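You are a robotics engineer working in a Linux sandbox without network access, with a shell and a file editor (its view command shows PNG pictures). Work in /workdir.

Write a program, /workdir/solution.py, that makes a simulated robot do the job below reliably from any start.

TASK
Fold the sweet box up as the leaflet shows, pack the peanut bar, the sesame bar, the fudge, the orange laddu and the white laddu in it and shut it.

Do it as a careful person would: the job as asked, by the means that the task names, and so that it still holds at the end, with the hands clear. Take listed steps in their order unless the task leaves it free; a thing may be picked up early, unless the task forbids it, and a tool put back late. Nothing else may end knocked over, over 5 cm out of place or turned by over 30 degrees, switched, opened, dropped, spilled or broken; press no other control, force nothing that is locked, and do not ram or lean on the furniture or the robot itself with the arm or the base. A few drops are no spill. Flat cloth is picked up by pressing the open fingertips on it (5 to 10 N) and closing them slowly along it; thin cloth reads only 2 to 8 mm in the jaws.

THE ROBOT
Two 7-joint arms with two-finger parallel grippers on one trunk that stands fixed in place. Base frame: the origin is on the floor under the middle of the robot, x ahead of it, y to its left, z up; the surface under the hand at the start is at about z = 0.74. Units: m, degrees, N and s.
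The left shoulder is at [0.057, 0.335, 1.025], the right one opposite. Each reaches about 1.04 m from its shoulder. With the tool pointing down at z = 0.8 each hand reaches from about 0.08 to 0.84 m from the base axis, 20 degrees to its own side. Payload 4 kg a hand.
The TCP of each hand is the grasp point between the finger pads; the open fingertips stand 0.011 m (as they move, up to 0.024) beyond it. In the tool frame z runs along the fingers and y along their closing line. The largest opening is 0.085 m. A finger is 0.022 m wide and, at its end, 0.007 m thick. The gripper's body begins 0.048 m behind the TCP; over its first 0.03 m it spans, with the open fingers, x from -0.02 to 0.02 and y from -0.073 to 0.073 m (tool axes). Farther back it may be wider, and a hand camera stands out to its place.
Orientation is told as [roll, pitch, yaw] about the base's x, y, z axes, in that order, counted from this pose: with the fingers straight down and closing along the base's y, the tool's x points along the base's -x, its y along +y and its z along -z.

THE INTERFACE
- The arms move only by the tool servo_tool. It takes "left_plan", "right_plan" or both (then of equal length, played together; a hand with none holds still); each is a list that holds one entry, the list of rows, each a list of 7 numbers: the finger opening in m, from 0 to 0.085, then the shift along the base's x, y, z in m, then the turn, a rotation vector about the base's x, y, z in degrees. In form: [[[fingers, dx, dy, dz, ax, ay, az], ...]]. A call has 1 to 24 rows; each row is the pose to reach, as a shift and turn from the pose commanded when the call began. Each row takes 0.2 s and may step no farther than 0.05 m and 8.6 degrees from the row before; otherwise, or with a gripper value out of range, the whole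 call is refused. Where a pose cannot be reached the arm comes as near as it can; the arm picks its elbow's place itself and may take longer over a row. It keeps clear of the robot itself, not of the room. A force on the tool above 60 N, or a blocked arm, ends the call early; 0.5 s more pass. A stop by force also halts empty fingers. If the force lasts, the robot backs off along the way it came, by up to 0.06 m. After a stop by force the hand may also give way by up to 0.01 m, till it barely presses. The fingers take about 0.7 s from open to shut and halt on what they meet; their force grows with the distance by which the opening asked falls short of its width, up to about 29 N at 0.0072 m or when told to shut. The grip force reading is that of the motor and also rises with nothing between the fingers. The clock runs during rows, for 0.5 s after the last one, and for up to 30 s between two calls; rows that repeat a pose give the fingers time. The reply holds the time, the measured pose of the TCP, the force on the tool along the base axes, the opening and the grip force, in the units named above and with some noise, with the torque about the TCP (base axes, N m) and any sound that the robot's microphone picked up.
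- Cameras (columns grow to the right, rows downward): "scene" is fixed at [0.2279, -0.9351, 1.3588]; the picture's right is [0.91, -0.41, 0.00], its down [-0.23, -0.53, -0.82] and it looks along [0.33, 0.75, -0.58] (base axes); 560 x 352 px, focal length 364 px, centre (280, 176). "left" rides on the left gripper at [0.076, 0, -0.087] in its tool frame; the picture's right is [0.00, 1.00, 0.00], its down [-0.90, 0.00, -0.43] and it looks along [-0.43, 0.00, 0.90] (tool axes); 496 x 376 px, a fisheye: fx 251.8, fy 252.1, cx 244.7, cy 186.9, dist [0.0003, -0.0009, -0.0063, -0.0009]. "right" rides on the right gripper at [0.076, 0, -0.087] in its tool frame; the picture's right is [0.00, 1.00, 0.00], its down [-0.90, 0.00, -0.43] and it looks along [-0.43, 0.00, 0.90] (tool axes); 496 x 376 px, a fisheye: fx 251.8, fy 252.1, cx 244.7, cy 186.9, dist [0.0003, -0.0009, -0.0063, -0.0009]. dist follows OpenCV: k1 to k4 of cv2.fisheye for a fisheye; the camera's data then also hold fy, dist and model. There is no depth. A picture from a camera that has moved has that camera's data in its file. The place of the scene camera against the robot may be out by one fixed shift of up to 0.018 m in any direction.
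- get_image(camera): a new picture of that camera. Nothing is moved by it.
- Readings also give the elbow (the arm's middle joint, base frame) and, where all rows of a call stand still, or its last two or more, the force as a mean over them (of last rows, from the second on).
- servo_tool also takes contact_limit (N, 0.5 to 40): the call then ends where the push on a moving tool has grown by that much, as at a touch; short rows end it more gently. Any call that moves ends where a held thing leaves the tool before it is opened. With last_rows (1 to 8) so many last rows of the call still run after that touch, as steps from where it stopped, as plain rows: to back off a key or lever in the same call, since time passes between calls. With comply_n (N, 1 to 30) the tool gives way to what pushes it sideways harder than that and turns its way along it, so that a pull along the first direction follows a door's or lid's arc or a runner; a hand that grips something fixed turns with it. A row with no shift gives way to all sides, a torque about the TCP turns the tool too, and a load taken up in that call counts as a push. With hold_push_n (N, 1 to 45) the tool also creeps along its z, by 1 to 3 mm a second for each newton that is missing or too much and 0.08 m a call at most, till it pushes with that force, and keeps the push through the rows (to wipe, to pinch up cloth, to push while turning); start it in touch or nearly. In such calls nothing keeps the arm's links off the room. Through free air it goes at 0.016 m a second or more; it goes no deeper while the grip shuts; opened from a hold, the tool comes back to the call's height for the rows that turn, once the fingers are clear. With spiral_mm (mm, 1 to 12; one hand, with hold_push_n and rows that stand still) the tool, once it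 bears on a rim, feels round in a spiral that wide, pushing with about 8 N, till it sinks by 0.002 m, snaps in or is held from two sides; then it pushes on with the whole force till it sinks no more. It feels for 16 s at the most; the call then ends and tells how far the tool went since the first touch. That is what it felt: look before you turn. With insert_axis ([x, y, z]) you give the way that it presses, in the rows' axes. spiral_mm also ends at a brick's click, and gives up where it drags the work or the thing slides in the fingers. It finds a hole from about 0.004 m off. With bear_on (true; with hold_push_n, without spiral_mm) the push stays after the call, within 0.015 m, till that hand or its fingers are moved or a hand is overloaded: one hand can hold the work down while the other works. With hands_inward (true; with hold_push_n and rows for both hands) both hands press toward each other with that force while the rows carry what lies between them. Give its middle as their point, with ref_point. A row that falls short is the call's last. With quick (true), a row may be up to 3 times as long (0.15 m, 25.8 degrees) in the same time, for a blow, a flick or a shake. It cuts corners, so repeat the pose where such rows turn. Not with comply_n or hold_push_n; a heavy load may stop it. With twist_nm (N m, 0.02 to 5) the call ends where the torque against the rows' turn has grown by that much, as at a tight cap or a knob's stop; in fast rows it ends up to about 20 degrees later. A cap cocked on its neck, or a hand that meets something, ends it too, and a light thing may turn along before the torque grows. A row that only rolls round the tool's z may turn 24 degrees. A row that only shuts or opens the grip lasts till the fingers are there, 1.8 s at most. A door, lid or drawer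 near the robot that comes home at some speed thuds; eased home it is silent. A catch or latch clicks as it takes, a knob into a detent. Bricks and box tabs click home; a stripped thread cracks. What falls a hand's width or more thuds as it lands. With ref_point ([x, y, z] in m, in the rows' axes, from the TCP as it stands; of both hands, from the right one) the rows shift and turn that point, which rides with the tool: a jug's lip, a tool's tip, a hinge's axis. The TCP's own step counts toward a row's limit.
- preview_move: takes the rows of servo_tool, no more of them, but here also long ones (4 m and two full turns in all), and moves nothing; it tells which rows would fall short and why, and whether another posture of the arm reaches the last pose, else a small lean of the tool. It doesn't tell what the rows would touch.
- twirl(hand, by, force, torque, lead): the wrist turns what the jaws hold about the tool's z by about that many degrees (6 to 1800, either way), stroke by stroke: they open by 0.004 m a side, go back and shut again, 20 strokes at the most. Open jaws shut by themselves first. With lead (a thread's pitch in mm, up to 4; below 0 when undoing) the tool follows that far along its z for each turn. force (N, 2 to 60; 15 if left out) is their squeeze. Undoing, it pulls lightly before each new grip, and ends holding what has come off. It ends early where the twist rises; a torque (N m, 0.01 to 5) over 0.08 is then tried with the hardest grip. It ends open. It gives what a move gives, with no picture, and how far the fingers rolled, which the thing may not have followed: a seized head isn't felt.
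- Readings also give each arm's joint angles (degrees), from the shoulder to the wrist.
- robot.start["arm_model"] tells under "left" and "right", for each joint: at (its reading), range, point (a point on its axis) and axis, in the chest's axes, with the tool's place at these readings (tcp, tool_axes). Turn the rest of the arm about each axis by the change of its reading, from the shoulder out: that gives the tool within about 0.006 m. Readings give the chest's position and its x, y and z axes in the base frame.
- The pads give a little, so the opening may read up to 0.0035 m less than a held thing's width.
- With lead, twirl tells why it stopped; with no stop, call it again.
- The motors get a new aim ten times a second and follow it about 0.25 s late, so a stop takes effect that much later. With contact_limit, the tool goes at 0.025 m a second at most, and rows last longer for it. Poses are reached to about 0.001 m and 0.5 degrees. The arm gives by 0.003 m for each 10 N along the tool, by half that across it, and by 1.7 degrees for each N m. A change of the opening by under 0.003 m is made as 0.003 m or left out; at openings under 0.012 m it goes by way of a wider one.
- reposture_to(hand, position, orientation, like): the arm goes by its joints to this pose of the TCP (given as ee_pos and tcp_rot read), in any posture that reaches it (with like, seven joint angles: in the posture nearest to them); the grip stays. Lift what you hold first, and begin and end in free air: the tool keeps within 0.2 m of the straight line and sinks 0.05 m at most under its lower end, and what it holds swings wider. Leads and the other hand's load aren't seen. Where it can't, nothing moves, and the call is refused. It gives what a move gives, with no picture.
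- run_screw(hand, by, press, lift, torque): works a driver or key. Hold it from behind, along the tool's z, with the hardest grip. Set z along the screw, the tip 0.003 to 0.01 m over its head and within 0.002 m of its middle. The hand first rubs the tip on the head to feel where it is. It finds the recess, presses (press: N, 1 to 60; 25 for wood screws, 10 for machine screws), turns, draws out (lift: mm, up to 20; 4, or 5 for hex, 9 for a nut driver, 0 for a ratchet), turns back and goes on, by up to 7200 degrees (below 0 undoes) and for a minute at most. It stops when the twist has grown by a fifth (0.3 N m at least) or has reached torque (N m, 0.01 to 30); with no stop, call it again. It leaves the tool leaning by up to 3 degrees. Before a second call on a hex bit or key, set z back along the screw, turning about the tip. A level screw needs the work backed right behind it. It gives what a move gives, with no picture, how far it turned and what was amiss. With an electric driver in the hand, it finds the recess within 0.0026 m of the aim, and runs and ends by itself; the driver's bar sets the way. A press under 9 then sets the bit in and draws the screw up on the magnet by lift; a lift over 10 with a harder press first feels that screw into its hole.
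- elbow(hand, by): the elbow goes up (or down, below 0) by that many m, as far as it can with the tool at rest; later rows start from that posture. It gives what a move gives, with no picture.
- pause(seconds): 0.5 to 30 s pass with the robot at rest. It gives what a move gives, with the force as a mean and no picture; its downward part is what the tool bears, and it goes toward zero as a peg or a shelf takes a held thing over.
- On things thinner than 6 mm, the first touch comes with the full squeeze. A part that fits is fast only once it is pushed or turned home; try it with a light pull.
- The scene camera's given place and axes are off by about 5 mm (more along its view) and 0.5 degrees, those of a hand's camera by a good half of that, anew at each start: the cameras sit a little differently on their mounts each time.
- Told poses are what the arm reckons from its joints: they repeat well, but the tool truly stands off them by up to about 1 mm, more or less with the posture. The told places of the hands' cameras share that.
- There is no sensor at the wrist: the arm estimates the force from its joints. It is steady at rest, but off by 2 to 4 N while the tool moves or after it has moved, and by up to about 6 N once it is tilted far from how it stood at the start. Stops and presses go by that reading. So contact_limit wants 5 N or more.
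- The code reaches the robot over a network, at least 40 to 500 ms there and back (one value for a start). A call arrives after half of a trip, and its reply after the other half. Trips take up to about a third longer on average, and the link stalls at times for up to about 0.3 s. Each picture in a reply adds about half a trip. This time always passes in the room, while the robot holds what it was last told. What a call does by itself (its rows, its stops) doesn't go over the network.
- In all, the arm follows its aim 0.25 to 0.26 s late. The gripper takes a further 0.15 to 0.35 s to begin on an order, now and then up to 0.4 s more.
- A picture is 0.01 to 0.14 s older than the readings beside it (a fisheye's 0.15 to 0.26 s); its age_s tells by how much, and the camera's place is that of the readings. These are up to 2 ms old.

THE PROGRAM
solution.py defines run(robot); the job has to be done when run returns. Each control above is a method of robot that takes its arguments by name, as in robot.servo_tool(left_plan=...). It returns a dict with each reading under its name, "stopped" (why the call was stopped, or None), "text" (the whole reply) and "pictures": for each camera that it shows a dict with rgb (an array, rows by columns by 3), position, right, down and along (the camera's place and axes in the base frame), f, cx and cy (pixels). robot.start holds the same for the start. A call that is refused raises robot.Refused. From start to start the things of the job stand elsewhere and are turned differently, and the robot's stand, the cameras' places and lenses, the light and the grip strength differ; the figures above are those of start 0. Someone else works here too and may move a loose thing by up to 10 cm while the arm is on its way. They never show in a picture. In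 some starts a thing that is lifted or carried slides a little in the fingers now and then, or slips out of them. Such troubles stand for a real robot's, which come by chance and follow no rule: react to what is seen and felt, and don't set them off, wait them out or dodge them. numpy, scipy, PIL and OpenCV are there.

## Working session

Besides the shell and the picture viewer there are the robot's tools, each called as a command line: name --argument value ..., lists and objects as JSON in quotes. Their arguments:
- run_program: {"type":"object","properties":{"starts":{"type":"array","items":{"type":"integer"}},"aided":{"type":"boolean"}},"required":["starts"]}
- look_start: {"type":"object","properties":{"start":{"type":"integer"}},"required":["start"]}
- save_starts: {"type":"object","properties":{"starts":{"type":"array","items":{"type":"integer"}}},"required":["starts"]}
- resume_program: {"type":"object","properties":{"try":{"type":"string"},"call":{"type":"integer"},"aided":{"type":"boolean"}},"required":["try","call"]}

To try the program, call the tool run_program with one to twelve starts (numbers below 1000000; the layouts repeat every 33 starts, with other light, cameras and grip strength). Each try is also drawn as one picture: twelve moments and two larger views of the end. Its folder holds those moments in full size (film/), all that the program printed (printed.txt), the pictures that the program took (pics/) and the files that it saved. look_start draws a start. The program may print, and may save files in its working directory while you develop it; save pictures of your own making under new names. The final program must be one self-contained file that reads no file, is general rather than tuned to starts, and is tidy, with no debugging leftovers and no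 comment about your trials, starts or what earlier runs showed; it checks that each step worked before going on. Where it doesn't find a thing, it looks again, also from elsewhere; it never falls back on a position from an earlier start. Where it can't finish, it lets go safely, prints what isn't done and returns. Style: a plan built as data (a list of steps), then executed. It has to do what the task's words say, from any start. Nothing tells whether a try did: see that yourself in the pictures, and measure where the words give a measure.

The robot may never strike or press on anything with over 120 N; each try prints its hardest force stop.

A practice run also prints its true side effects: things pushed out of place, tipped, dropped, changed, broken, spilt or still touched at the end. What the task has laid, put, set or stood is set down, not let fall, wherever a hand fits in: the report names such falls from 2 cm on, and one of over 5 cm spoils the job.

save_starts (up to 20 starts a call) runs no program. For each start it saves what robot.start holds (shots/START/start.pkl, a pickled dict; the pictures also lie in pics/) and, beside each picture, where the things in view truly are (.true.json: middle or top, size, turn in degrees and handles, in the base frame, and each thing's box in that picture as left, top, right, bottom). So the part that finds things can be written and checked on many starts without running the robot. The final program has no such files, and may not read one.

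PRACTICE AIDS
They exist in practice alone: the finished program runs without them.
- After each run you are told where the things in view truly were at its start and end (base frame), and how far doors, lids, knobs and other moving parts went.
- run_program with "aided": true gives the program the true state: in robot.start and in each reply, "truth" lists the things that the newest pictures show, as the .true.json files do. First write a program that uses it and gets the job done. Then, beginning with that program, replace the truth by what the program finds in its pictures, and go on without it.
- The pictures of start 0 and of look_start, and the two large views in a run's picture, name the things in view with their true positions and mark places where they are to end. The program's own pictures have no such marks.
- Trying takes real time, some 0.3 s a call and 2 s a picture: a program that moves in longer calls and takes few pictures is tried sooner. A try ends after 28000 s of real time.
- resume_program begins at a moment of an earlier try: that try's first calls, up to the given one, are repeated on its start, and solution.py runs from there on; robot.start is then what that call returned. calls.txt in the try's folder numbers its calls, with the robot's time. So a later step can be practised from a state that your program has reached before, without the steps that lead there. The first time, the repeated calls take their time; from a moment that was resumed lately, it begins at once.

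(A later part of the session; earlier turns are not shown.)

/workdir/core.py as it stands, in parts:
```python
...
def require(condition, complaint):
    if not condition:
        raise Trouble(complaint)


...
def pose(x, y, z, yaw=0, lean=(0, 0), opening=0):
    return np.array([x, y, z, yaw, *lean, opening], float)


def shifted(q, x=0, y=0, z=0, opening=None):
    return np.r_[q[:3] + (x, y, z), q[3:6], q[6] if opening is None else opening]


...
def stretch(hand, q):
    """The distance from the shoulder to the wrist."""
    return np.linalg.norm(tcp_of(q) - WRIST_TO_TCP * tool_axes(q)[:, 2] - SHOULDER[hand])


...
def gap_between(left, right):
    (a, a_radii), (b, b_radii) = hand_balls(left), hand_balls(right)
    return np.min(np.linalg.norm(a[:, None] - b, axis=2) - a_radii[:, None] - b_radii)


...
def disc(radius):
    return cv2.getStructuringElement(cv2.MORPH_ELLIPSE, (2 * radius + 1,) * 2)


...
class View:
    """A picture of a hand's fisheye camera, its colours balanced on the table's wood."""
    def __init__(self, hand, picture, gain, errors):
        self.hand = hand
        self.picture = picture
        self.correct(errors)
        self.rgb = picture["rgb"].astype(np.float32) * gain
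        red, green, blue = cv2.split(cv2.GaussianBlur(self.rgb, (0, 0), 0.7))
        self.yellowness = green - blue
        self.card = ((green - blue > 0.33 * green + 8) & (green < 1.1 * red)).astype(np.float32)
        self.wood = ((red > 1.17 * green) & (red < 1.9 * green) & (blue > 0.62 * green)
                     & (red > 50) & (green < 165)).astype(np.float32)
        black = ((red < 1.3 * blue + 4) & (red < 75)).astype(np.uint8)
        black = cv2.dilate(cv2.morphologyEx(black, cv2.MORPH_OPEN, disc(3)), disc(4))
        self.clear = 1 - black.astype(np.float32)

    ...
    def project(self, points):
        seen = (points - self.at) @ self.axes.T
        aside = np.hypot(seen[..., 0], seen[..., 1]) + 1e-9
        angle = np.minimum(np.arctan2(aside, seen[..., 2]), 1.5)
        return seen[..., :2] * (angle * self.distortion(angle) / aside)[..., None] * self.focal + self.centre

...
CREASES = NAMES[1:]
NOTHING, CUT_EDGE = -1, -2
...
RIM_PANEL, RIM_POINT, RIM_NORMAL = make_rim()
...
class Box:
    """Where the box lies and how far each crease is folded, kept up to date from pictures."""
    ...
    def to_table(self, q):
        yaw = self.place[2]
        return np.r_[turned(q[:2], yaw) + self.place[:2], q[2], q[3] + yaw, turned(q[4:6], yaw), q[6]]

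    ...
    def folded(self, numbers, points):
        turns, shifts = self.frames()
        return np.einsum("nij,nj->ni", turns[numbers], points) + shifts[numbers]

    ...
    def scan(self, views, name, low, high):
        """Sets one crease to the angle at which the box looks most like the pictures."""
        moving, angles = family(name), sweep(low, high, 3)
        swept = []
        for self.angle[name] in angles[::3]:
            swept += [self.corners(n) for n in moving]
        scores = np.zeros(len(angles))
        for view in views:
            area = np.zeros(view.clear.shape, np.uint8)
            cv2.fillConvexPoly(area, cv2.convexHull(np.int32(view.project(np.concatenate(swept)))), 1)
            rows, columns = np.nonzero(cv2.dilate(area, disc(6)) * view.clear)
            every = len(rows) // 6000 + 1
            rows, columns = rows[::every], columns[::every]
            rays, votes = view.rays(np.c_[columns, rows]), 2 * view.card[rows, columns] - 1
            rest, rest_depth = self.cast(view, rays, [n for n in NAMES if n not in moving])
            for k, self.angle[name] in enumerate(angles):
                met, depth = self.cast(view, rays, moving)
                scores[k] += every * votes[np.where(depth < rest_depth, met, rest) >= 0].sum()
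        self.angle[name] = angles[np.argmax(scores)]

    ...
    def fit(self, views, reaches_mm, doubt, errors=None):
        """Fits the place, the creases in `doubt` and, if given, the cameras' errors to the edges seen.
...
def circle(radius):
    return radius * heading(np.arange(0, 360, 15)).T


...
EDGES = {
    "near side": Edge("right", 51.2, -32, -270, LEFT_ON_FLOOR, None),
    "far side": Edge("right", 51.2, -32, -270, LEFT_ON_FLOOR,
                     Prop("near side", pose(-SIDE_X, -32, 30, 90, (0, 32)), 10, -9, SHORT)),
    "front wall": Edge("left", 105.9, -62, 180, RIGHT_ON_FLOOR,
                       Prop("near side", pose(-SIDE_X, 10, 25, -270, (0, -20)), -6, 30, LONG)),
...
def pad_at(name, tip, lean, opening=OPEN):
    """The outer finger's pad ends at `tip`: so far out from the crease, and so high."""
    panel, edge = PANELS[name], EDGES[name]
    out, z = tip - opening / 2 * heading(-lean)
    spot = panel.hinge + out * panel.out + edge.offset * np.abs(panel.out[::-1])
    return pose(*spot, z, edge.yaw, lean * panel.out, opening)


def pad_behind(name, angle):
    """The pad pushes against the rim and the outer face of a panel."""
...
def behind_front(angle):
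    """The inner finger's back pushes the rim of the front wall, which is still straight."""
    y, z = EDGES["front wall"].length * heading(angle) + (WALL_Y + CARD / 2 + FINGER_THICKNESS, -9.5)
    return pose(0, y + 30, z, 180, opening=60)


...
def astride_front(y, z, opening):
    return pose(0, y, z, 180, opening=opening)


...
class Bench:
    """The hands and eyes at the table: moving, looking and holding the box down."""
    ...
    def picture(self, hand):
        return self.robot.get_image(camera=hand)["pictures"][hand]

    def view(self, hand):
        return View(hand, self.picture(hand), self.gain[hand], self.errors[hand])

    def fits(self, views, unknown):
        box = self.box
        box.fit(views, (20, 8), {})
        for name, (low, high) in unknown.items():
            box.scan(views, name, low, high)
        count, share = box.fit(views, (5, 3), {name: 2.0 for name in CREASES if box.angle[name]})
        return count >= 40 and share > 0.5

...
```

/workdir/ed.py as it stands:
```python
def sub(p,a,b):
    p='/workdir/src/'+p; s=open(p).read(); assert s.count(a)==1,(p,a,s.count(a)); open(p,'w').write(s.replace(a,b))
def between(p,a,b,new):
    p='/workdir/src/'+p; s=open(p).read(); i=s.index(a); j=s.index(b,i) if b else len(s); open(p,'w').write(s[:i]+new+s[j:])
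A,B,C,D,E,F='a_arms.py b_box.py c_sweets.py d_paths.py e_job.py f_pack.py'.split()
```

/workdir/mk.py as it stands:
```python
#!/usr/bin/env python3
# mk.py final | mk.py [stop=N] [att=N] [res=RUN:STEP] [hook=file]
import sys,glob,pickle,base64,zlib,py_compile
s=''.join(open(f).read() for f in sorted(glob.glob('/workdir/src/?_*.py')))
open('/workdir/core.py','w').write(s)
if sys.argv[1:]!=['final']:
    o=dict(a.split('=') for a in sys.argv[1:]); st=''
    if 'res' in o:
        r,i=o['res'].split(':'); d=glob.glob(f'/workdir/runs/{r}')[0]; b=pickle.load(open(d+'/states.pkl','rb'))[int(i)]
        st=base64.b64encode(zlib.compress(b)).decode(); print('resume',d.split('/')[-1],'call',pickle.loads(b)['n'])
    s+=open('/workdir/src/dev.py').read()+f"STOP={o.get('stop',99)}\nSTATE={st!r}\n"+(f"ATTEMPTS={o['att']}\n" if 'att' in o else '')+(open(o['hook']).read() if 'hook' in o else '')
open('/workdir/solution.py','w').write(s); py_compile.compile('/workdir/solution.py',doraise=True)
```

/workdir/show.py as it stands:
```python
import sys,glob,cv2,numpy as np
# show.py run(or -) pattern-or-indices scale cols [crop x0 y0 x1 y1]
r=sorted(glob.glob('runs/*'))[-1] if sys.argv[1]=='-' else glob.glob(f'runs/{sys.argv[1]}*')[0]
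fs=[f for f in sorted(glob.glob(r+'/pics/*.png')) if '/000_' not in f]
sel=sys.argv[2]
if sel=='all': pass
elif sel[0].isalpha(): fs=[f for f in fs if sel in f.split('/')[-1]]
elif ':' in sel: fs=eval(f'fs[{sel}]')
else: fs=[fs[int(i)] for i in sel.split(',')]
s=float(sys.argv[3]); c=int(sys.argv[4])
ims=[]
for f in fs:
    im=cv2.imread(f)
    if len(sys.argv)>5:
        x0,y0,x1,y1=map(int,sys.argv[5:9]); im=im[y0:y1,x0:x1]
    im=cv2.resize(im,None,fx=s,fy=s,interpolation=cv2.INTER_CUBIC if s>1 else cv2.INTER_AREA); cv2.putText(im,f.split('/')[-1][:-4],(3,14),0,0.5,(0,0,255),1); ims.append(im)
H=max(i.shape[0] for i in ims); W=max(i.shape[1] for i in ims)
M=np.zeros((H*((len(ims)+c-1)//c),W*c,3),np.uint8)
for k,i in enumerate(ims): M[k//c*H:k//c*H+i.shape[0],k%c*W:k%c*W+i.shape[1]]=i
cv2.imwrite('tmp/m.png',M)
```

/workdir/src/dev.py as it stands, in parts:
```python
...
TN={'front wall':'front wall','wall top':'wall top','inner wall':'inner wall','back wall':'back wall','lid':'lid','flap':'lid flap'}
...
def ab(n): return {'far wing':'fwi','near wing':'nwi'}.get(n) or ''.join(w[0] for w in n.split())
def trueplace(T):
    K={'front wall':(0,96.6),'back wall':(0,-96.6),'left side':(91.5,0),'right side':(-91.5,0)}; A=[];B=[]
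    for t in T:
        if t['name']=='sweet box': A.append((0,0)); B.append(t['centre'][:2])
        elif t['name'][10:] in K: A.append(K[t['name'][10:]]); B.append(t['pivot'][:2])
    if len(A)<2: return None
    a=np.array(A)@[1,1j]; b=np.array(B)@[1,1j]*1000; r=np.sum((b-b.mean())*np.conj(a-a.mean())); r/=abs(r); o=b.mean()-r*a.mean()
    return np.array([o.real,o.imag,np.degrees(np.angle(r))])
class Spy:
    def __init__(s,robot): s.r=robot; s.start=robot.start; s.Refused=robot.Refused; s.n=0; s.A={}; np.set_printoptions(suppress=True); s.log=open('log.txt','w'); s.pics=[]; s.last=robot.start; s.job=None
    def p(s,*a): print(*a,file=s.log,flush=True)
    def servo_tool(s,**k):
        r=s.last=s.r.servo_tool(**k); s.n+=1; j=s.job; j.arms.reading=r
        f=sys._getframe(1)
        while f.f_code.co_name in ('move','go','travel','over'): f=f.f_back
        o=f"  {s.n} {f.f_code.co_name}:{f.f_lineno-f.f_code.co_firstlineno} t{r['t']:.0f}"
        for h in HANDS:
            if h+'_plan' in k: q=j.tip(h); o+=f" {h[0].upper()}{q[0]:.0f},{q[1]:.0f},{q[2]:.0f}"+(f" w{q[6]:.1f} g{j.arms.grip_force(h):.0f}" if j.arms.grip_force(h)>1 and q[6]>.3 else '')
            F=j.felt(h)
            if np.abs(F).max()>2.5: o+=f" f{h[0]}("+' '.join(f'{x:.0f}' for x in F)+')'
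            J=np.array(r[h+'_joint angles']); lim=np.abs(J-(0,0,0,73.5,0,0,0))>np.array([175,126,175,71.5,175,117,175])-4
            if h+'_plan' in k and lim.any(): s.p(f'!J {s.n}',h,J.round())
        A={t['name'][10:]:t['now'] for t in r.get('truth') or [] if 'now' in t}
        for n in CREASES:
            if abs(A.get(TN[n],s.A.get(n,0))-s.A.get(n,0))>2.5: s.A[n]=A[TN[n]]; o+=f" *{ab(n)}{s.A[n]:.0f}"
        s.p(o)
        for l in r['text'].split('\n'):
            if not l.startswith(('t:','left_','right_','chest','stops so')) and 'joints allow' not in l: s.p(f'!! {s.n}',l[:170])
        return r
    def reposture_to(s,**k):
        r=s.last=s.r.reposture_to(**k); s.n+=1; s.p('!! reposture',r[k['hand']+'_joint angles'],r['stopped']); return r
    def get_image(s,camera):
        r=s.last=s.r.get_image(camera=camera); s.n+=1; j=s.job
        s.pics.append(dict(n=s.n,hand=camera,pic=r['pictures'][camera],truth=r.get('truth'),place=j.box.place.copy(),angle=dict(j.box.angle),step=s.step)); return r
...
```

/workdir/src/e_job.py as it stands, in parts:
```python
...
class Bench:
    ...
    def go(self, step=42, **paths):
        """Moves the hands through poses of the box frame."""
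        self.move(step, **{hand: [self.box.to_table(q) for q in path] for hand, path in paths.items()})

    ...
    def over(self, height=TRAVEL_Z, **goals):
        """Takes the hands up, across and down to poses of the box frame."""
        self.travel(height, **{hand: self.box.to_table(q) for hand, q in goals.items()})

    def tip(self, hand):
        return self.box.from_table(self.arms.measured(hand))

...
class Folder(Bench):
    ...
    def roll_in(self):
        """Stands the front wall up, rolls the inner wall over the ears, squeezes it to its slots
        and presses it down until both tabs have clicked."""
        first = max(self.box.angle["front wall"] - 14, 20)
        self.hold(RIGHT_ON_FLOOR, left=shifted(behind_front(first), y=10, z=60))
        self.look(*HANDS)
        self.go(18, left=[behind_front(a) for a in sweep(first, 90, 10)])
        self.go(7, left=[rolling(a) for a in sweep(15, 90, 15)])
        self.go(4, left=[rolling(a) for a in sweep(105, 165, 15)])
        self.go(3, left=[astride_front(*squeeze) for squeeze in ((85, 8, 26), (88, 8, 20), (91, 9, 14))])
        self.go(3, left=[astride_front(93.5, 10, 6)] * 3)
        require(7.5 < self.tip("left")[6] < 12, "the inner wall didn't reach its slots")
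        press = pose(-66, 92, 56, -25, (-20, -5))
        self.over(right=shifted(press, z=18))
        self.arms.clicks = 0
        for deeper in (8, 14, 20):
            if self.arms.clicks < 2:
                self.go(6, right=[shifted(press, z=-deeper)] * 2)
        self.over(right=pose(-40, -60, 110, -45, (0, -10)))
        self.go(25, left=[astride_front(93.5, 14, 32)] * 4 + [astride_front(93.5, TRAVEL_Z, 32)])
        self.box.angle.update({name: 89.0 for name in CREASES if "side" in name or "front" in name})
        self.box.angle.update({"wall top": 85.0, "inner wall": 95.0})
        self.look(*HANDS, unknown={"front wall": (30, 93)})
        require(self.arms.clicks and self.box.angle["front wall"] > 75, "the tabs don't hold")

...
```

```bash
cd /workdir && sed -i 's/ds=R\[-int(a\[0\]):\]/ds=R[-min(12,int(a[0])):] if int(a[0])<=12 else glob.glob("\/workdir\/runs\/%03d_*"%int(a[0]))/' lg && python3 - <<'E'
s=open('/workdir/lg').read()
i=s.index('R=sorted'); j=s.index('\n',i)
s=s[:i]+"R=sorted(glob.glob('/workdir/runs/*')); ds=(R[-int(a[0]):] if int(a[0])<=12 else glob.glob('/workdir/runs/%03d_*'%int(a[0]))) if a[0].isdigit() else glob.glob('/workdir/runs/'+a[0])"+s[j:]
open('/workdir/lg','w').write(s)
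from ed import *
sub(E,"""        self.go(3, left=[astride_front(*squeeze) for squeeze in ((85, 8, 26), (88, 8, 20), (91, 9, 14))])
        self.go(3, left=[astride_front(93.5, 10, 6)] * 3)
""","""        self.go(3, left=[astride_front(*squeeze) for squeeze in ((85, 11, 26), (88, 12, 18), (91, 13, 10))])
        for z in (14, 17, 20):
            if self.tip("left")[6] > 10.2:
                self.go(3, left=[astride_front(93.5, z, 0)] * 8)
""")
E
./mk.py att=1 res=041_start19:9
```

```text
resume 041_start19 call 103
```

resume_program --try "041_start19" --call 103 --aided true

```text
start 19: the program ran to its end; ended at 182 s after 20 calls; force stops 0; side effects: none; picture: runs/042_start19/film.png
truly, at the start (base frame, m): sweet box middle [0.613, -0.16, 0.741], turned 179.0 degrees; peanut bar middle [0.688, 0.139, 0.75], turned -86.0 degrees; sweet box inside top [0.613, -0.162, 0.743], turned 179.0 degrees; sesame bar middle [0.655, 0.297, 0.75], turned -92.0 degrees; fudge middle [0.493, 0.278, 0.751], turned 94.0 degrees; orange laddu middle [0.519, 0.138, 0.756], turned 178.0 degrees; white laddu middle [0.795, 0.105, 0.756], turned 117.0 degrees; sweet box right side middle [0.496, -0.158, 0.741], turned to 0.0 degrees (shut 90.0, open 0.0); sweet box right front ear middle [0.498, -0.036, 0.741], turned to -0.0 degrees (shut 90.0, open 0.0); sweet box right back ear middle [0.495, -0.28, 0.741], turned to 0.0 degrees (shut 90.0, open 0.0); sweet box front wall middle [0.615, -0.038, 0.741], turned to -0.0 degrees (shut 90.0, open 0.0); sweet box wall top middle [0.615, -0.009, 0.741], turned to -0.0 degrees (shut 90.0, open 0.0); sweet box inner wall middle [0.616, 0.02, 0.741], turned to 0.0 degrees (shut 90.0, open 0.0);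 sweet box back wall middle [0.612, -0.282, 0.741], turned to -0.0 degrees (shut 90.0, open 0.0); sweet box left side middle [0.73, -0.162, 0.741], turned to 0.0 degrees (shut 90.0, open 0.0); sweet box left front ear middle [0.732, -0.039, 0.741], turned to -0.0 degrees (shut 90.0, open 0.0)
truly, at the end (base frame, m): sweet box middle [0.531, -0.197, 0.742], turned 180.0 degrees; peanut bar middle [0.688, 0.139, 0.75], turned -86.0 degrees; sweet box inside top [0.531, -0.198, 0.743], turned 180.0 degrees; sesame bar middle [0.655, 0.297, 0.75], turned -92.0 degrees; fudge middle [0.493, 0.278, 0.751], turned 94.0 degrees; orange laddu middle [0.519, 0.138, 0.756], turned 178.0 degrees; white laddu middle [0.795, 0.105, 0.756], turned 117.0 degrees; sweet box wall top middle [0.531, -0.103, 0.794], turned to 72.7 degrees (shut 90.0, open 0.0); sweet box inner wall middle [0.531, -0.107, 0.769], turned to 106.1 degrees (shut 90.0, open 0.0); sweet box front wall middle [0.531, -0.1, 0.767], turned to 89.7 degrees (shut 90.0, open 0.0); sweet box right front ear middle [0.468, -0.103, 0.768], turned to 89.6 degrees (shut 90.0, open 0.0); sweet box right side middle [0.439, -0.197, 0.767], turned to 88.5 degrees (shut 90.0, open 0.0); sweet box right back ear middle [0.421, -0.312, 0.767], turned to -38.1 degrees (shut 90.0, open 0.0); sweet box back wall middle [0.531, -0.319, 0.742], turned to -0.0 degrees (shut 90.0, open 0.0); sweet box left side middle [0.623, -0.197, 0.767], turned to 88.5 degrees (shut 90.0, open 0.0); sweet box left back ear middle [0.637, -0.315, 0.767], turned to -27.8 degrees (shut 90.0, open 0.0)
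truly, parts that move: sweet box right side turns from 90 (shut) to 0 (open) degrees: 0 at the start, 0 to 88.5 on the way, 88.5 at the end; sweet box right front ear turns from 90 (shut) to 0 (open) degrees: -0 at the start, -0 to 104.3 on the way, 89.6 at the end; sweet box right back ear turns from 90 (shut) to 0 (open) degrees: 0 at the start, -38.1 to 0 on the way, -38.1 at the end; sweet box front wall turns from 90 (shut) to 0 (open) degrees: -0 at the start, -6.2 to 91.8 on the way, 89.7 at the end; sweet box wall top turns from 90 (shut) to 0 (open) degrees: -0 at the start, -0 to 77.4 on the way, 72.7 at the end; sweet box inner wall turns from 90 (shut) to 0 (open) degrees: 0 at the start, 0 to 109.6 on the way, 106.1 at the end; sweet box back wall turns from 90 (shut) to 0 (open) degrees: -0 at the start, -2.2 to -0 on the way, -0 at the end; sweet box left side turns from 90 (shut) to 0 (open) degrees: 0 at the start, 0 to 88.5 on the way, 88.5 at the end
```

```bash
cd /workdir && ./lg 1
```

```text
03/08:16
## 042_start19
== 9 roll the inner wall in (call 103, t 144)
104 hold:6 L-14,230,92 R-20,-46,90 *fw35 *ns81 *nfe73 *nbe-38 *fs77 *ffe69
105 hold:6 L0,244,90 R-1,-60,13 *fbe-29
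106 hold:7 R0,-60,3 fr(-10 0 32) *fs80
V110 138 0.72 at [ 531.4 -195.7 -0.2] err [ 0.6 1.3 -0.2] fw=35/34 ns=82/81 nfe=69 nbe=-38/-38 fs=80/80 ffe=67/72 fbe=-36/-28
111 roll_in:6 L-1,135,97 fr(-3 -1 27) *fw88 *wt5 *iw4 *ns75 *nfe89 *ffe89
112 roll_in:7 L0,86,65 w60.4 g2 fl(1 1 8) fr(-3 -1 27) *fw92 *wt56 *iw17 *ns81 *nfe104 *ffe102
113 roll_in:8 L0,88,27 w18.4 g3 fl(0 1 7) fr(-3 -1 27) *fw89 *wt77 *iw84 *ns88 *nfe90 *fs88 *ffe90
114 roll_in:9 L0,92,14 w10.0 g3 fr(-3 -1 27) *wt70 *iw110
116 roll_in:19 R-65,95,55 fr(-1 0 14)
117 roll_in:19 R-64,98,53 fr(-1 2 20)
118 roll_in:19 R-64,98,53 fr(-4 0 33) *wt73 *iw107
V122 253 0.72 at [ 531.9 -195.6 -0.3] err [ 0.7 1.2 -0.3] fw=90/90 wt=85/73 iw=95/106 ns=89/88 nfe=89/90 fs=90/88 ffe=89 fbe=-36/-28
XX 122 roll the inner wall in: the tabs don't hold
XX FAILED
```

```bash
cd /workdir && python3 - <<'E'
from ed import *
between(E,"        for z in (14, 17, 20):","        self.go(25, left=[astride_front(93.5, 14, 32)]","""        for z in (14, 17, 20):
            self.go(3, left=[astride_front(93.5, z, 0)] * 6)
            if self.tip("left")[6] < 10.2:
                break
        require(7.5 < self.tip("left")[6] < 11, "the inner wall didn't reach its slots")
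        for z in (4, -2, -8):
            self.go(4, left=[astride_front(93.5, z, 0)] * 3)
        if self.arms.clicks < 2:
            press = pose(-66, 86, 56, 0, (-20, 0))
            self.over(right=shifted(press, z=18))
            for deeper in (8, 14, 20):
                if self.arms.clicks < 2:
                    self.go(6, right=[shifted(press, z=-deeper)] * 2)
            self.over(right=pose(-40, -60, 110, -45, (0, -10)))
""")
sub(E,"""        self.go(18, left=[behind_front(a)""","""        self.arms.clicks = 0
        self.go(18, left=[behind_front(a)""")
E
./mk.py att=1 res=041_start19:9
```

```text
resume 041_start19 call 103
```

resume_program --try "041_start19" --call 103 --aided true

```text
start 19: the program ran to its end; ended at 202 s after 32 calls; force stops 0; side effects: wj box is still touched; wj box inner is still touched; picture: runs/043_start19/film.png
truly, at the start (base frame, m): sweet box middle [0.613, -0.16, 0.741], turned 179.0 degrees; peanut bar middle [0.688, 0.139, 0.75], turned -86.0 degrees; sweet box inside top [0.613, -0.162, 0.743], turned 179.0 degrees; sesame bar middle [0.655, 0.297, 0.75], turned -92.0 degrees; fudge middle [0.493, 0.278, 0.751], turned 94.0 degrees; orange laddu middle [0.519, 0.138, 0.756], turned 178.0 degrees; white laddu middle [0.795, 0.105, 0.756], turned 117.0 degrees; sweet box right side middle [0.496, -0.158, 0.741], turned to 0.0 degrees (shut 90.0, open 0.0); sweet box right front ear middle [0.498, -0.036, 0.741], turned to -0.0 degrees (shut 90.0, open 0.0); sweet box right back ear middle [0.495, -0.28, 0.741], turned to 0.0 degrees (shut 90.0, open 0.0); sweet box front wall middle [0.615, -0.038, 0.741], turned to -0.0 degrees (shut 90.0, open 0.0); sweet box wall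 top middle [0.615, -0.009, 0.741], turned to -0.0 degrees (shut 90.0, open 0.0); sweet box inner wall middle [0.616, 0.02, 0.741], turned to 0.0 degrees (shut 90.0, open 0.0); sweet box back wall middle [0.612, -0.282, 0.741], turned to -0.0 degrees (shut 90.0, open 0.0); sweet box left side middle [0.73, -0.162, 0.741], turned to 0.0 degrees (shut 90.0, open 0.0); sweet box left front ear middle [0.732, -0.039, 0.741], turned to -0.0 degrees (shut 90.0, open 0.0)
truly, at the end (base frame, m): sweet box middle [0.53, -0.192, 0.742], turned 178.0 degrees; peanut bar middle [0.688, 0.139, 0.75], turned -86.0 degrees; sweet box inside top [0.53, -0.194, 0.743], turned 178.0 degrees; sesame bar middle [0.655, 0.297, 0.75], turned -92.0 degrees; white laddu middle [0.795, 0.105, 0.756], turned 117.0 degrees; sweet box inner wall middle [0.533, -0.103, 0.769], turned to 99.4 degrees (shut 90.0, open 0.0); sweet box front wall middle [0.533, -0.095, 0.767], turned to 89.5 degrees (shut 90.0, open 0.0); sweet box wall top middle [0.533, -0.099, 0.793], turned to 79.7 degrees (shut 90.0, open 0.0); sweet box left front ear middle [0.596, -0.101, 0.768], turned to 89.6 degrees (shut 90.0, open 0.0); sweet box right front ear middle [0.471, -0.097, 0.768], turned to 89.6 degrees (shut 90.0, open 0.0); sweet box right back ear middle [0.464, -0.284, 0.768], turned to 88.5 degrees (shut 90.0, open 0.0); sweet box left side middle [0.622, -0.195, 0.767], turned to 88.8 degrees (shut 90.0, open 0.0); sweet box right side middle [0.438, -0.189, 0.767], turned to 88.7 degrees (shut 90.0, open 0.0); sweet box back wall middle [0.527, -0.314, 0.742], turned to -0.0 degrees (shut 90.0, open 0.0); sweet box lid middle [0.523, -0.431, 0.741], turned to 0.0 degrees (shut 90.0, open 0.0);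 sweet box right lid wing middle [0.416, -0.431, 0.742], turned to 0.1 degrees (shut 90.0, open 0.0)
truly, parts that move: sweet box right side turns from 90 (shut) to 0 (open) degrees: 0 at the start, 0 to 88.8 on the way, 88.7 at the end; sweet box right front ear turns from 90 (shut) to 0 (open) degrees: -0 at the start, -0 to 104.3 on the way, 89.6 at the end; sweet box right back ear turns from 90 (shut) to 0 (open) degrees: 0 at the start, -38.1 to 172 on the way, 88.5 at the end; sweet box front wall turns from 90 (shut) to 0 (open) degrees: -0 at the start, -0 to 91.9 on the way, 89.5 at the end; sweet box wall top turns from 90 (shut) to 0 (open) degrees: -0 at the start, -0 to 81 on the way, 79.7 at the end; sweet box inner wall turns from 90 (shut) to 0 (open) degrees: 0 at the start, 0 to 120.4 on the way, 99.4 at the end; sweet box back wall turns from 90 (shut) to 0 (open) degrees: -0 at the start, -1.4 to -0 on the way, -0 at the end; sweet box left side turns from 90 (shut) to 0 (open) degrees: 0 at the start, 0 to 88.8 on the way, 88.8 at the end
```

```bash
cd /workdir && ./lg 1
```

```text
03/08:19
## 043_start19
== 9 roll the inner wall in (call 103, t 144)
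104 hold:6 L-14,230,92 R-20,-46,90 *fw35 *ns81 *nfe73 *nbe-38 *fs77 *ffe69
105 hold:6 L0,243,90 R1,-60,13 *fbe-29
106 hold:7 R1,-60,3 fr(-9 -1 31) *fs80
V110 139 0.72 at [ 531.5 -195.7 -0.1] err [ 0.7 1.1 -0.1] fw=35/34 ns=82/81 nfe=69 nbe=-38/-38 fs=80/80 ffe=67/72 fbe=-36/-28
111 roll_in:7 L-1,136,97 fl(1 3 0) fr(-1 0 24) *fw88 *wt5 *iw5 *ns75 *nfe89 *ffe89
112 roll_in:8 L-1,86,65 w60.0 g2 fl(2 2 8) fr(-1 0 24) *fw92 *wt55 *iw18 *ns81 *nfe104 *ffe103
113 roll_in:9 L0,87,31 w19.9 g6 fl(-1 1 11) fr(-1 0 24) *iw97 *ns87 *nfe92 *fs87 *ffe92
114 roll_in:10 L-1,92,13 w10.3 g5 fr(-1 0 24) *wt58 *iw120
115 roll_in:12 L-1,92,13 w9.2 g27 fl(2 -2 -3) fr(-1 0 24)
116 roll_in:17 L-1,92,13 w9.2 g26 fl(-4 2 11) fr(-1 0 24)
117 roll_in:17 L-1,92,13 w9.2 g26 fl(-7 5 20) fr(0 0 23)
118 roll_in:17 L-1,92,13 w9.2 g27 fl(-10 8 29) fr(0 0 23)
119 roll_in:20 fl(-7 5 26) R-65,85,74 *wt61
120 roll_in:23 fl(-6 5 25) R-64,86,58 fr(-1 -3 19) *iw117
121 roll_in:23 fl(-5 4 23) R-64,85,56 fr(-3 -4 29) *wt81 *iw100
!! 121 heard: click, click
122 roll_in:24 fl(-6 4 24) R-40,-60,111
V125 258 0.74 at [ 534.1 -195.3 -0.5] err [ 1.3 1.1 -0.4] fw=90/90 wt=85/80 iw=95/100 ns=89/89 nfe=89/90 fs=91/89 ffe=89/90
== 10 turn the near back ear in (call 125, t 187)
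V129 163 0.72 at [ 531.6 -193.9 -0.3] err [-1.8 1.1 -0.2] wt=85/80 iw=95/99 fs=87/89
130 turn_ear:6 fl(-1 -2 22) R-133,-102,26
131 turn_ear:7 fl(-2 -1 21) R-76,-51,26 fr(5 -1 -3) *nbe172
132 turn_ear:9 fl(-2 -2 20) R-58,-115,90 *nbe88
V134 178 0.85 at [ 528.9 -191.3 -1.7] err [-1.3 0.9 0.1] wt=85/80 iw=95/99 nbe=72/88
XX 134 turn the near back ear in: the near back ear doesn't stay in
XX FAILED
```

```bash
cd /workdir && python3 show.py 043 -3,-2 1.5 2
```

```text
(no output)
```

View /workdir/tmp/m.png

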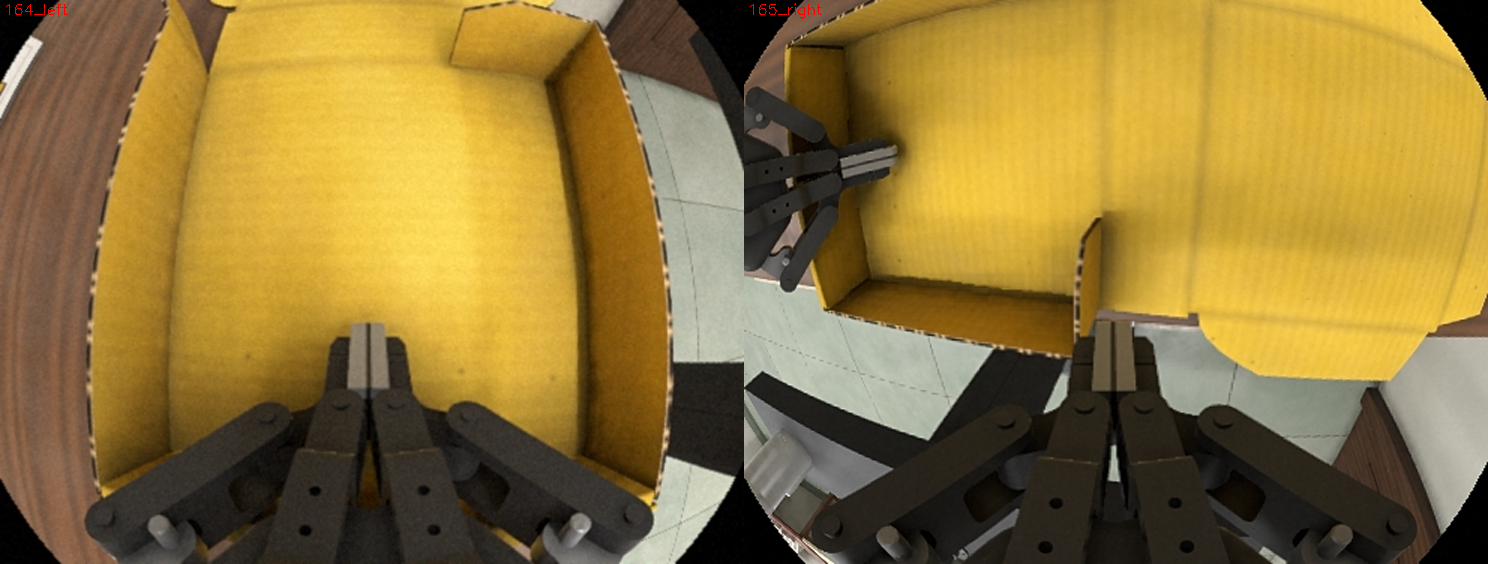

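```bash
cd /workdir && python3 - <<'E'
from ed import *
sub(B,"""        self.wood = ((red""","""        smooth = cv2.morphologyEx(self.yellowness, cv2.MORPH_CLOSE, disc(6))
        seam = (self.yellowness < 0.65 * smooth) * cv2.morphologyEx(self.card, cv2.MORPH_CLOSE, disc(6))
        self.cut = self.card + 8 * cv2.GaussianBlur(seam, (0, 0), 2.5)
        self.wood = ((red""")
sub(B,"""                scores[k] += every * votes[np.where(depth < rest_depth, met, rest) >= 0].sum()
""","""                met = np.where(depth < rest_depth, met, rest)
                scores[k] += every * (votes[met >= 0].sum() + view.cut[rows, columns][met == CUT_EDGE].sum())
""")
between(E,"        for z in (4, -2, -8):","        self.go(25, left=[astride_front(93.5, 14, 32)]","""        press = pose(-66, 86, 56, 0, (-20, 0))
        self.go(4, left=[astride_front(93.5, 2, 0)])
        self.over(right=shifted(press, z=18))
        for deeper in (8, 13, 18, 22):
            if self.arms.clicks < 2:
                self.go(6, right=[shifted(press, z=-deeper)] * 2)
        self.over(right=pose(-40, -60, 110, -45, (0, -10)))
""")
E
./mk.py >/dev/null; cat > t_scan.py <<'E'
# t_scan.py runglob crease-substring : scan each matching crease on every picture pair, others at truth
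import sys,glob,pickle,numpy as np
from core import *
src=open('src/dev.py').read(); exec(src[:src.index('class Spy')])
for d in sorted(glob.glob('runs/'+sys.argv[1])):
    O=pickle.load(open(d+'/out.pkl','rb')); P=[p for p in O['pics'] if p['hand']!='scene' and p['step']>=4]; A={}
    for a,b in zip(P,P[1:]):
        if b['n']!=a['n']+1 or a['hand']!='left': continue
        for p in (a,b): A.update({t['name'][10:]:t['now'] for t in p['truth'] if 'now' in t})
        V=[View(p['hand'],p['pic'],O['gain'][p['hand']],O['errors'][p['hand']]) for p in (a,b)]
        B=Box(a['place']); T={n:A.get(TN[n],a['angle'][n]) for n in CREASES}; B.angle.update(T); B.fit(V,(20,8),{}); o=''
        for n in CREASES:
            if any(k in n for k in sys.argv[2].split(',')):
                B.scan(V,n,-66 if 'ear' in n else 0,105); o+=f" {ab(n)} {B.angle[n]:.0f}/{T[n]:.0f}"; B.angle.update(T)
        print(d[5:8],b['n'],b['step'],o)
E
python3 t_scan.py '04[03]*' ear
```

```text
040 33 4  ns 0/0 nfe 0/0 nbe -3/0 nwi 0/0 ffe 3/0 fbe 0/0
040 37 4  ns 81/78 nfe -9/0 nbe 3/0 nwi -66/0 ffe 6/0 fbe 0/0
040 43 4  ns 87/84 nfe -39/-38 nbe -36/-38 nwi -30/0 ffe 3/0 fbe 0/0
040 46 5  ns 84/84 nfe -39/-38 nbe -39/-38 nwi 0/0 ffe 0/0 fbe -3/0
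040 56 5  ns 84/84 nfe -63/-38 nbe -39/-38 nwi 0/0 ffe 0/0 fbe 0/0
040 61 5  ns 87/84 nfe -39/-38 nbe -39/-38 nwi 0/0 ffe 0/0 fbe 3/0
040 65 5  ns 87/84 nfe -42/-38 nbe -39/-38 nwi -15/0 ffe -6/0 fbe 0/0
040 71 5  ns 87/84 nfe -39/-38 nbe -39/-38 nwi 3/0 ffe -36/-36 fbe -36/-36
040 78 6  ns 87/84 nfe -39/-38 nbe -39/-38 nwi -3/0 ffe -36/-36 fbe 96/-36
040 83 6  ns 84/80 nfe 81/66 nbe -42/-38 nwi 0/0 ffe 81/-36 fbe -66/-36
040 86 7  ns 84/80 nfe 90/66 nbe -51/-38 nwi -21/0 ffe -39/-36 fbe -36/-36
040 91 7  ns 84/80 nfe 69/66 nbe -42/-38 nwi -15/0 ffe 69/66 fbe -36/-36
040 95 8  ns 81/80 nfe 69/66 nbe -39/-38 nwi 0/0 ffe 66/66 fbe -36/-36
040 105 8  ns 81/80 nfe 69/66 nbe -39/-38 nwi 3/0 ffe 66/66 fbe -33/-36
040 112 8  ns 84/80 nfe 69/66 nbe -42/-38 nwi -12/0 ffe 66/66 fbe -66/-35
040 118 8  ns 78/74 nfe 81/66 nbe -39/-38 nwi -3/0 ffe 69/66 fbe -66/-35
040 131 10  ns 84/74 nfe 87/82 nbe -45/-38 nwi 57/0 ffe 81/81 fbe -33/-35
043 110 9  ns 84/81 nfe 75/69 nbe -48/-38 nwi -15/0 ffe 72/72 fbe -66/-28
043 125 9  ns 90/89 nfe 84/90 nbe -36/-38 nwi 0/0 ffe 78/90 fbe -30/-28
043 129 10  ns 90/89 nfe 99/90 nbe -39/-38 nwi 6/0 ffe 99/90 fbe -30/-28
043 134 10  ns 90/89 nfe 102/90 nbe 87/88 nwi 3/0 ffe 99/90 fbe -27/-28
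```

```bash
cd /workdir; ./mk.py att=1 res=043_start19:10
```

```text
resume 043_start19 call 125
```

resume_program --try "043_start19" --call 125 --aided true

```text
start 19: the program ran to its end; ended at 235 s after 37 calls; force stops 0; side effects: wj box lid is still touched; wj box right dust is still touched; picture: runs/044_start19/film.png
truly, at the start (base frame, m): sweet box middle [0.613, -0.16, 0.741], turned 179.0 degrees; peanut bar middle [0.688, 0.139, 0.75], turned -86.0 degrees; sweet box inside top [0.613, -0.162, 0.743], turned 179.0 degrees; sesame bar middle [0.655, 0.297, 0.75], turned -92.0 degrees; fudge middle [0.493, 0.278, 0.751], turned 94.0 degrees; orange laddu middle [0.519, 0.138, 0.756], turned 178.0 degrees; white laddu middle [0.795, 0.105, 0.756], turned 117.0 degrees; sweet box right side middle [0.496, -0.158, 0.741], turned to 0.0 degrees (shut 90.0, open 0.0); sweet box right front ear middle [0.498, -0.036, 0.741], turned to -0.0 degrees (shut 90.0, open 0.0); sweet box right back ear middle [0.495, -0.28, 0.741], turned to 0.0 degrees (shut 90.0, open 0.0); sweet box front wall middle [0.615, -0.038, 0.741], turned to -0.0 degrees (shut 90.0, open 0.0); sweet box wall top middle [0.615, -0.009, 0.741], turned to -0.0 degrees (shut 90.0, open 0.0); sweet box inner wall middle [0.616, 0.02, 0.741], turned to 0.0 degrees (shut 90.0, open 0.0); sweet box back wall middle [0.612, -0.282, 0.741], turned to -0.0 degrees (shut 90.0, open 0.0); sweet box left side middle [0.73, -0.162, 0.741], turned to 0.0 degrees (shut 90.0, open 0.0); sweet box left front ear middle [0.732, -0.039, 0.741], turned to -0.0 degrees (shut 90.0, open 0.0)
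truly, at the end (base frame, m): sweet box middle [0.53, -0.096, 0.742], turned -175.0 degrees; peanut bar middle [0.688, 0.139, 0.75], turned -86.0 degrees; sesame bar middle [0.655, 0.297, 0.75], turned -92.0 degrees; white laddu middle [0.795, 0.105, 0.756], turned 117.0 degrees; sweet box right lid wing middle [0.453, -0.345, 0.759], turned to 58.8 degrees (shut 90.0, open 0.0); sweet box back wall middle [0.54, -0.217, 0.741], turned to -0.0 degrees (shut 90.0, open 0.0); sweet box lid middle [0.55, -0.334, 0.741], turned to 0.0 degrees (shut 90.0, open 0.0); sweet box left back ear middle [0.601, -0.184, 0.768], turned to 88.6 degrees (shut 90.0, open 0.0); sweet box right back ear middle [0.475, -0.194, 0.768], turned to 88.4 degrees (shut 90.0, open 0.0); sweet box lid flap middle [0.559, -0.446, 0.742], turned to 0.1 degrees (shut 90.0, open 0.0); sweet box left lid wing middle [0.657, -0.329, 0.742], turned to 0.1 degrees (shut 90.0, open 0.0); sweet box left side middle [0.622, -0.088, 0.767], turned to 88.7 degrees (shut 90.0, open 0.0); sweet box right side middle [0.438, -0.103, 0.767], turned to 88.7 degrees (shut 90.0, open 0.0); sweet box inner wall middle [0.523, -0.006, 0.769], turned to 101.0 degrees (shut 90.0, open 0.0); leaflet middle [0.949, -0.205, 0.873], turned -102.0 degrees
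truly, parts that move: sweet box right side turns from 90 (shut) to 0 (open) degrees: 0 at the start, 0 to 88.8 on the way, 88.7 at the end; sweet box right front ear turns from 90 (shut) to 0 (open) degrees: -0 at the start, -0 to 104.3 on the way, 89.6 at the end; sweet box right back ear turns from 90 (shut) to 0 (open) degrees: 0 at the start, -38.1 to 172 on the way, 88.4 at the end; sweet box front wall turns from 90 (shut) to 0 (open) degrees: -0 at the start, -0 to 91.9 on the way, 89.6 at the end; sweet box wall top turns from 90 (shut) to 0 (open) degrees: -0 at the start, -0 to 81 on the way, 78 at the end; sweet box inner wall turns from 90 (shut) to 0 (open) degrees: 0 at the start, 0 to 120.4 on the way, 101 at the end; sweet box back wall turns from 90 (shut) to 0 (open) degrees: -0 at the start, -1 to -0 on the way, -0 at the end; sweet box left side turns from 90 (shut) to 0 (open) degrees: 0 at the start, 0 to 88.8 on the way, 88.7 at the end
```

```bash
cd /workdir && ./lg 1
```

```text
03/08:24
## 044_start19
== 10 turn the near back ear in (call 125, t 187)
126 hold:6 L0,46,18 R-132,-102,91 *fw90 *wt80 *iw100 *ns89 *nfe90 *nbe-38 *fs89 *ffe90
V129 175 0.77 at [ 531.7 -194.3 -0.3] err [-1.5 1.1 -0.1] fw=91/90 wt=85/80 iw=95/99 ns=89/89 nfe=89/90 nbe=-39/-38 fs=87/89 ffe=89/90 fbe=-36
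130 turn_ear:6 fl(-1 -3 21) R-133,-102,26
131 turn_ear:7 fl(-3 -1 21) R-77,-52,27 fr(5 0 -2) *nbe172
132 turn_ear:9 fl(-3 -2 20) R-58,-115,90 *nbe88
V134 186 0.83 at [ 529.5 -192. -1.6] err [-0.7 1. 0.2] wt=85/80 iw=95/99 nbe=88/88
== 11 turn the far back ear in (call 134, t 202)
135 hold:4 fl(-3 -1 20) R132,-104,90 *fbe-28
V138 219 0.88 at [ 529.2 -192.9 -1. ] err [-1.2 0.1 0.6] wt=85/80 iw=95/99 fbe=-26/-28
139 turn_ear:6 fl(-1 -1 20) R130,-109,26
140 turn_ear:7 fl(0 -2 20) R76,-52,26 fr(-6 -2 2) *fbe172
141 turn_ear:9 fl(0 -2 19) R57,-115,90 *fbe89
V143 208 0.82 at [ 530.5 -193.1 -0.4] err [-1.1 -0.5 0.5] wt=85/80 iw=95/99 fbe=89/89
== 12 draw the tray nearer (call 143, t 212)
V146 227 0.74 at [ 528.2 -188.9 -0.2] err [-1. -0.3 0.6] wt=85/80 iw=95/99
147 draw_near:6 L-1,93,25 w9.6 g20
148 draw_near:9 L-1,94,25 w9.6 g20
V151 252 0.83 at [529.8 -99.4 0.2] err [-1.6 0.2 0.5] wt=85/78 iw=95/101
== 13 crease the near wing (call 151, t 223)
V157 226 0.81 at [ 530.8 -101.3 -0.3] err [-1.5 0. 0. ] wt=85/78 iw=95/101
158 fold_up:10 fl(0 1 22) R-89,-271,-6
159 fold_up:11 fl(10 6 20) R-70,-270,20 w36.7 g2 fr(-5 -1 -1) *nwi59
V161 60 0.25 at [527.1 -96.3 2.3] err [-2.9 -0.6 -2.5] wt=85/78 iw=95/101 nwi=82/59
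XX 161 crease the near wing: the box isn't where it was
XX FAILED
```

```bash
cd /workdir && cat > tmp/g.py <<'E'
import sys; sys.path.insert(0,'.')
import core
from core import *
for name,sx in (('near wing',1),('far wing',-1)):
  res=[]
  for off in (-218,-230,-245):
    core.EDGES[name]=EDGES[name]._replace(offset=off)
    P=[pad_behind(name,a) for a in (0,30,60,90,130,172)]+[pad_at(name,np.array([53,70]),4)]; P.append(shifted(P[5],z=-10))
    for x in (10,30,50,65):
     for y in (-190,-205,-220):
      for yaw in (90,120,150):
        for lx in (0,-10,-18,-25):
          for ly in (25,32,38,45):
            q=pose(sx*x,y,9,yaw,(lx,ly))
            s=[stretch('left',Box(np.array([bx,by,0.])).to_table(shifted(q,z=z))) for bx,by in ((595,-150),) for z in (-15,80)]
            if max(s)>715: continue
            g=min(gap_between(q,p) for p in P)
            if g>12: res.append((abs(off-y)+0.7*np.hypot(lx,ly),round(g),off,sx*x,y,yaw,lx,ly,np.round(s)))
  res.sort(key=lambda r:r[0]); print(name)
  for r in res[:10]: print(r[1:])
E
python3 tmp/g.py
cat > t_fit.py <<'E'
# t_fit.py run n unknown-dict : rerun Bench.fits on the picture pair ending at call n
import sys,glob,pickle,numpy as np
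from core import *
src=open('src/dev.py').read(); exec(src[:src.index('class Spy')]); np.set_printoptions(suppress=True)
d=glob.glob('runs/'+sys.argv[1]+'*')[0]; O=pickle.load(open(d+'/out.pkl','rb')); n=int(sys.argv[2])
P=[p for p in O['pics'] if p['hand']!='scene' and n-1<=p['n']<=n]
V=[View(p['hand'],p['pic'],O['gain'][p['hand']],O['errors'][p['hand']]) for p in P]
j=Bench.__new__(Bench); j.box=Box(P[0]['place']); j.box.angle.update(P[0]['angle']); f=Box.fit
def fit(b,*a):
    r=f(b,*a); print(a[1],r,(b.place-trueplace(P[-1]['truth'])).round(1) if P[-1]['truth'] and trueplace(P[-1]['truth']) is not None else b.place.round(1),{k:round(b.angle[k]) for k in eval(sys.argv[3])}); return r
Box.fit=fit; print(j.fits(V,eval(sys.argv[3])))
ims=[]
for v in V:
    im=cv2.resize(v.picture['rgb'][...,::-1],None,fx=1.5,fy=1.5)
    for p in v.project(j.box.folded(RIM_PANEL,np.c_[RIM_POINT,np.full(len(RIM_POINT),1.5)])): cv2.circle(im,tuple(np.int32(p*1.5)),1,(255,0,0),-1)
    ims.append(im)
cv2.imwrite('tmp/m.png',np.hstack(ims))
E
python3 - <<'E'
from ed import *
between(E,"        box.fit(views, (20, 8), {})","    def look","""        for reaches_mm in ((20, 8), (35, 20, 12, 8)):
            box.fit(views, reaches_mm, {})
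            for name, (low, high) in unknown.items():
                box.scan(views, name, low, high)
            count, share = box.fit(views, (5, 3), {name: 2.0 for name in CREASES if box.angle[name]})
            if count >= 40 and share > 0.6:
                break
        return count >= 40 and share > 0.45

""")
E
./mk.py; python3 t_fit.py 044 161 '{"near wing":(0,96)}'
```

```text
near wing
(12, -230, 50, -220, 120, -10, 45, array([710., 708.]))
(12, -230, 65, -220, 120, -18, 45, array([693., 690.]))
(15, -218, 50, -205, 120, -10, 45, array([700., 698.]))
(14, -218, 50, -205, 150, -10, 45, array([700., 698.]))
(22, -218, 65, -205, 120, -10, 45, array([711., 710.]))
(17, -218, 65, -205, 150, -10, 45, array([711., 710.]))
(13, -218, 65, -205, 120, -18, 45, array([683., 680.]))
(12, -218, 65, -205, 150, -18, 45, array([683., 680.]))
(13, -230, 65, -205, 150, -18, 38, array([699., 700.]))
(13, -245, 65, -220, 150, -18, 38, array([710., 710.]))
far wing
(21, -218, -65, -220, 90, -18, 25, array([672., 678.]))
(20, -218, -65, -220, 90, -10, 32, array([668., 673.]))
(19, -218, -50, -220, 90, -25, 25, array([662., 667.]))
(32, -218, -65, -220, 90, -25, 25, array([655., 659.]))
(21, -218, -65, -220, 120, -25, 25, array([655., 659.]))
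(19, -218, -50, -220, 90, -18, 32, array([653., 657.]))
(29, -218, -65, -220, 90, -18, 32, array([645., 648.]))
(21, -230, -65, -220, 90, -10, 25, array([696., 703.]))
(23, -218, -65, -220, 90, -10, 38, array([648., 650.]))
(25, -218, -50, -220, 90, -25, 32, array([636., 637.]))
(20, 8) (np.int64(44), np.float64(0.17813765182186234)) [ 3.2  1.  -4.1] {'near wing': 85}
(5, 3) (np.int64(60), np.float64(0.24691358024691357)) [-2.9 -0.6 -2.5] {'near wing': 82}
(35, 20, 12, 8) (np.int64(112), np.float64(0.47863247863247865)) [-0.   0.4  0. ] {'near wing': 82}
(5, 3) (np.int64(164), np.float64(0.6482213438735178)) [-0.1  0.5 -0.2] {'near wing': 59}
True
```

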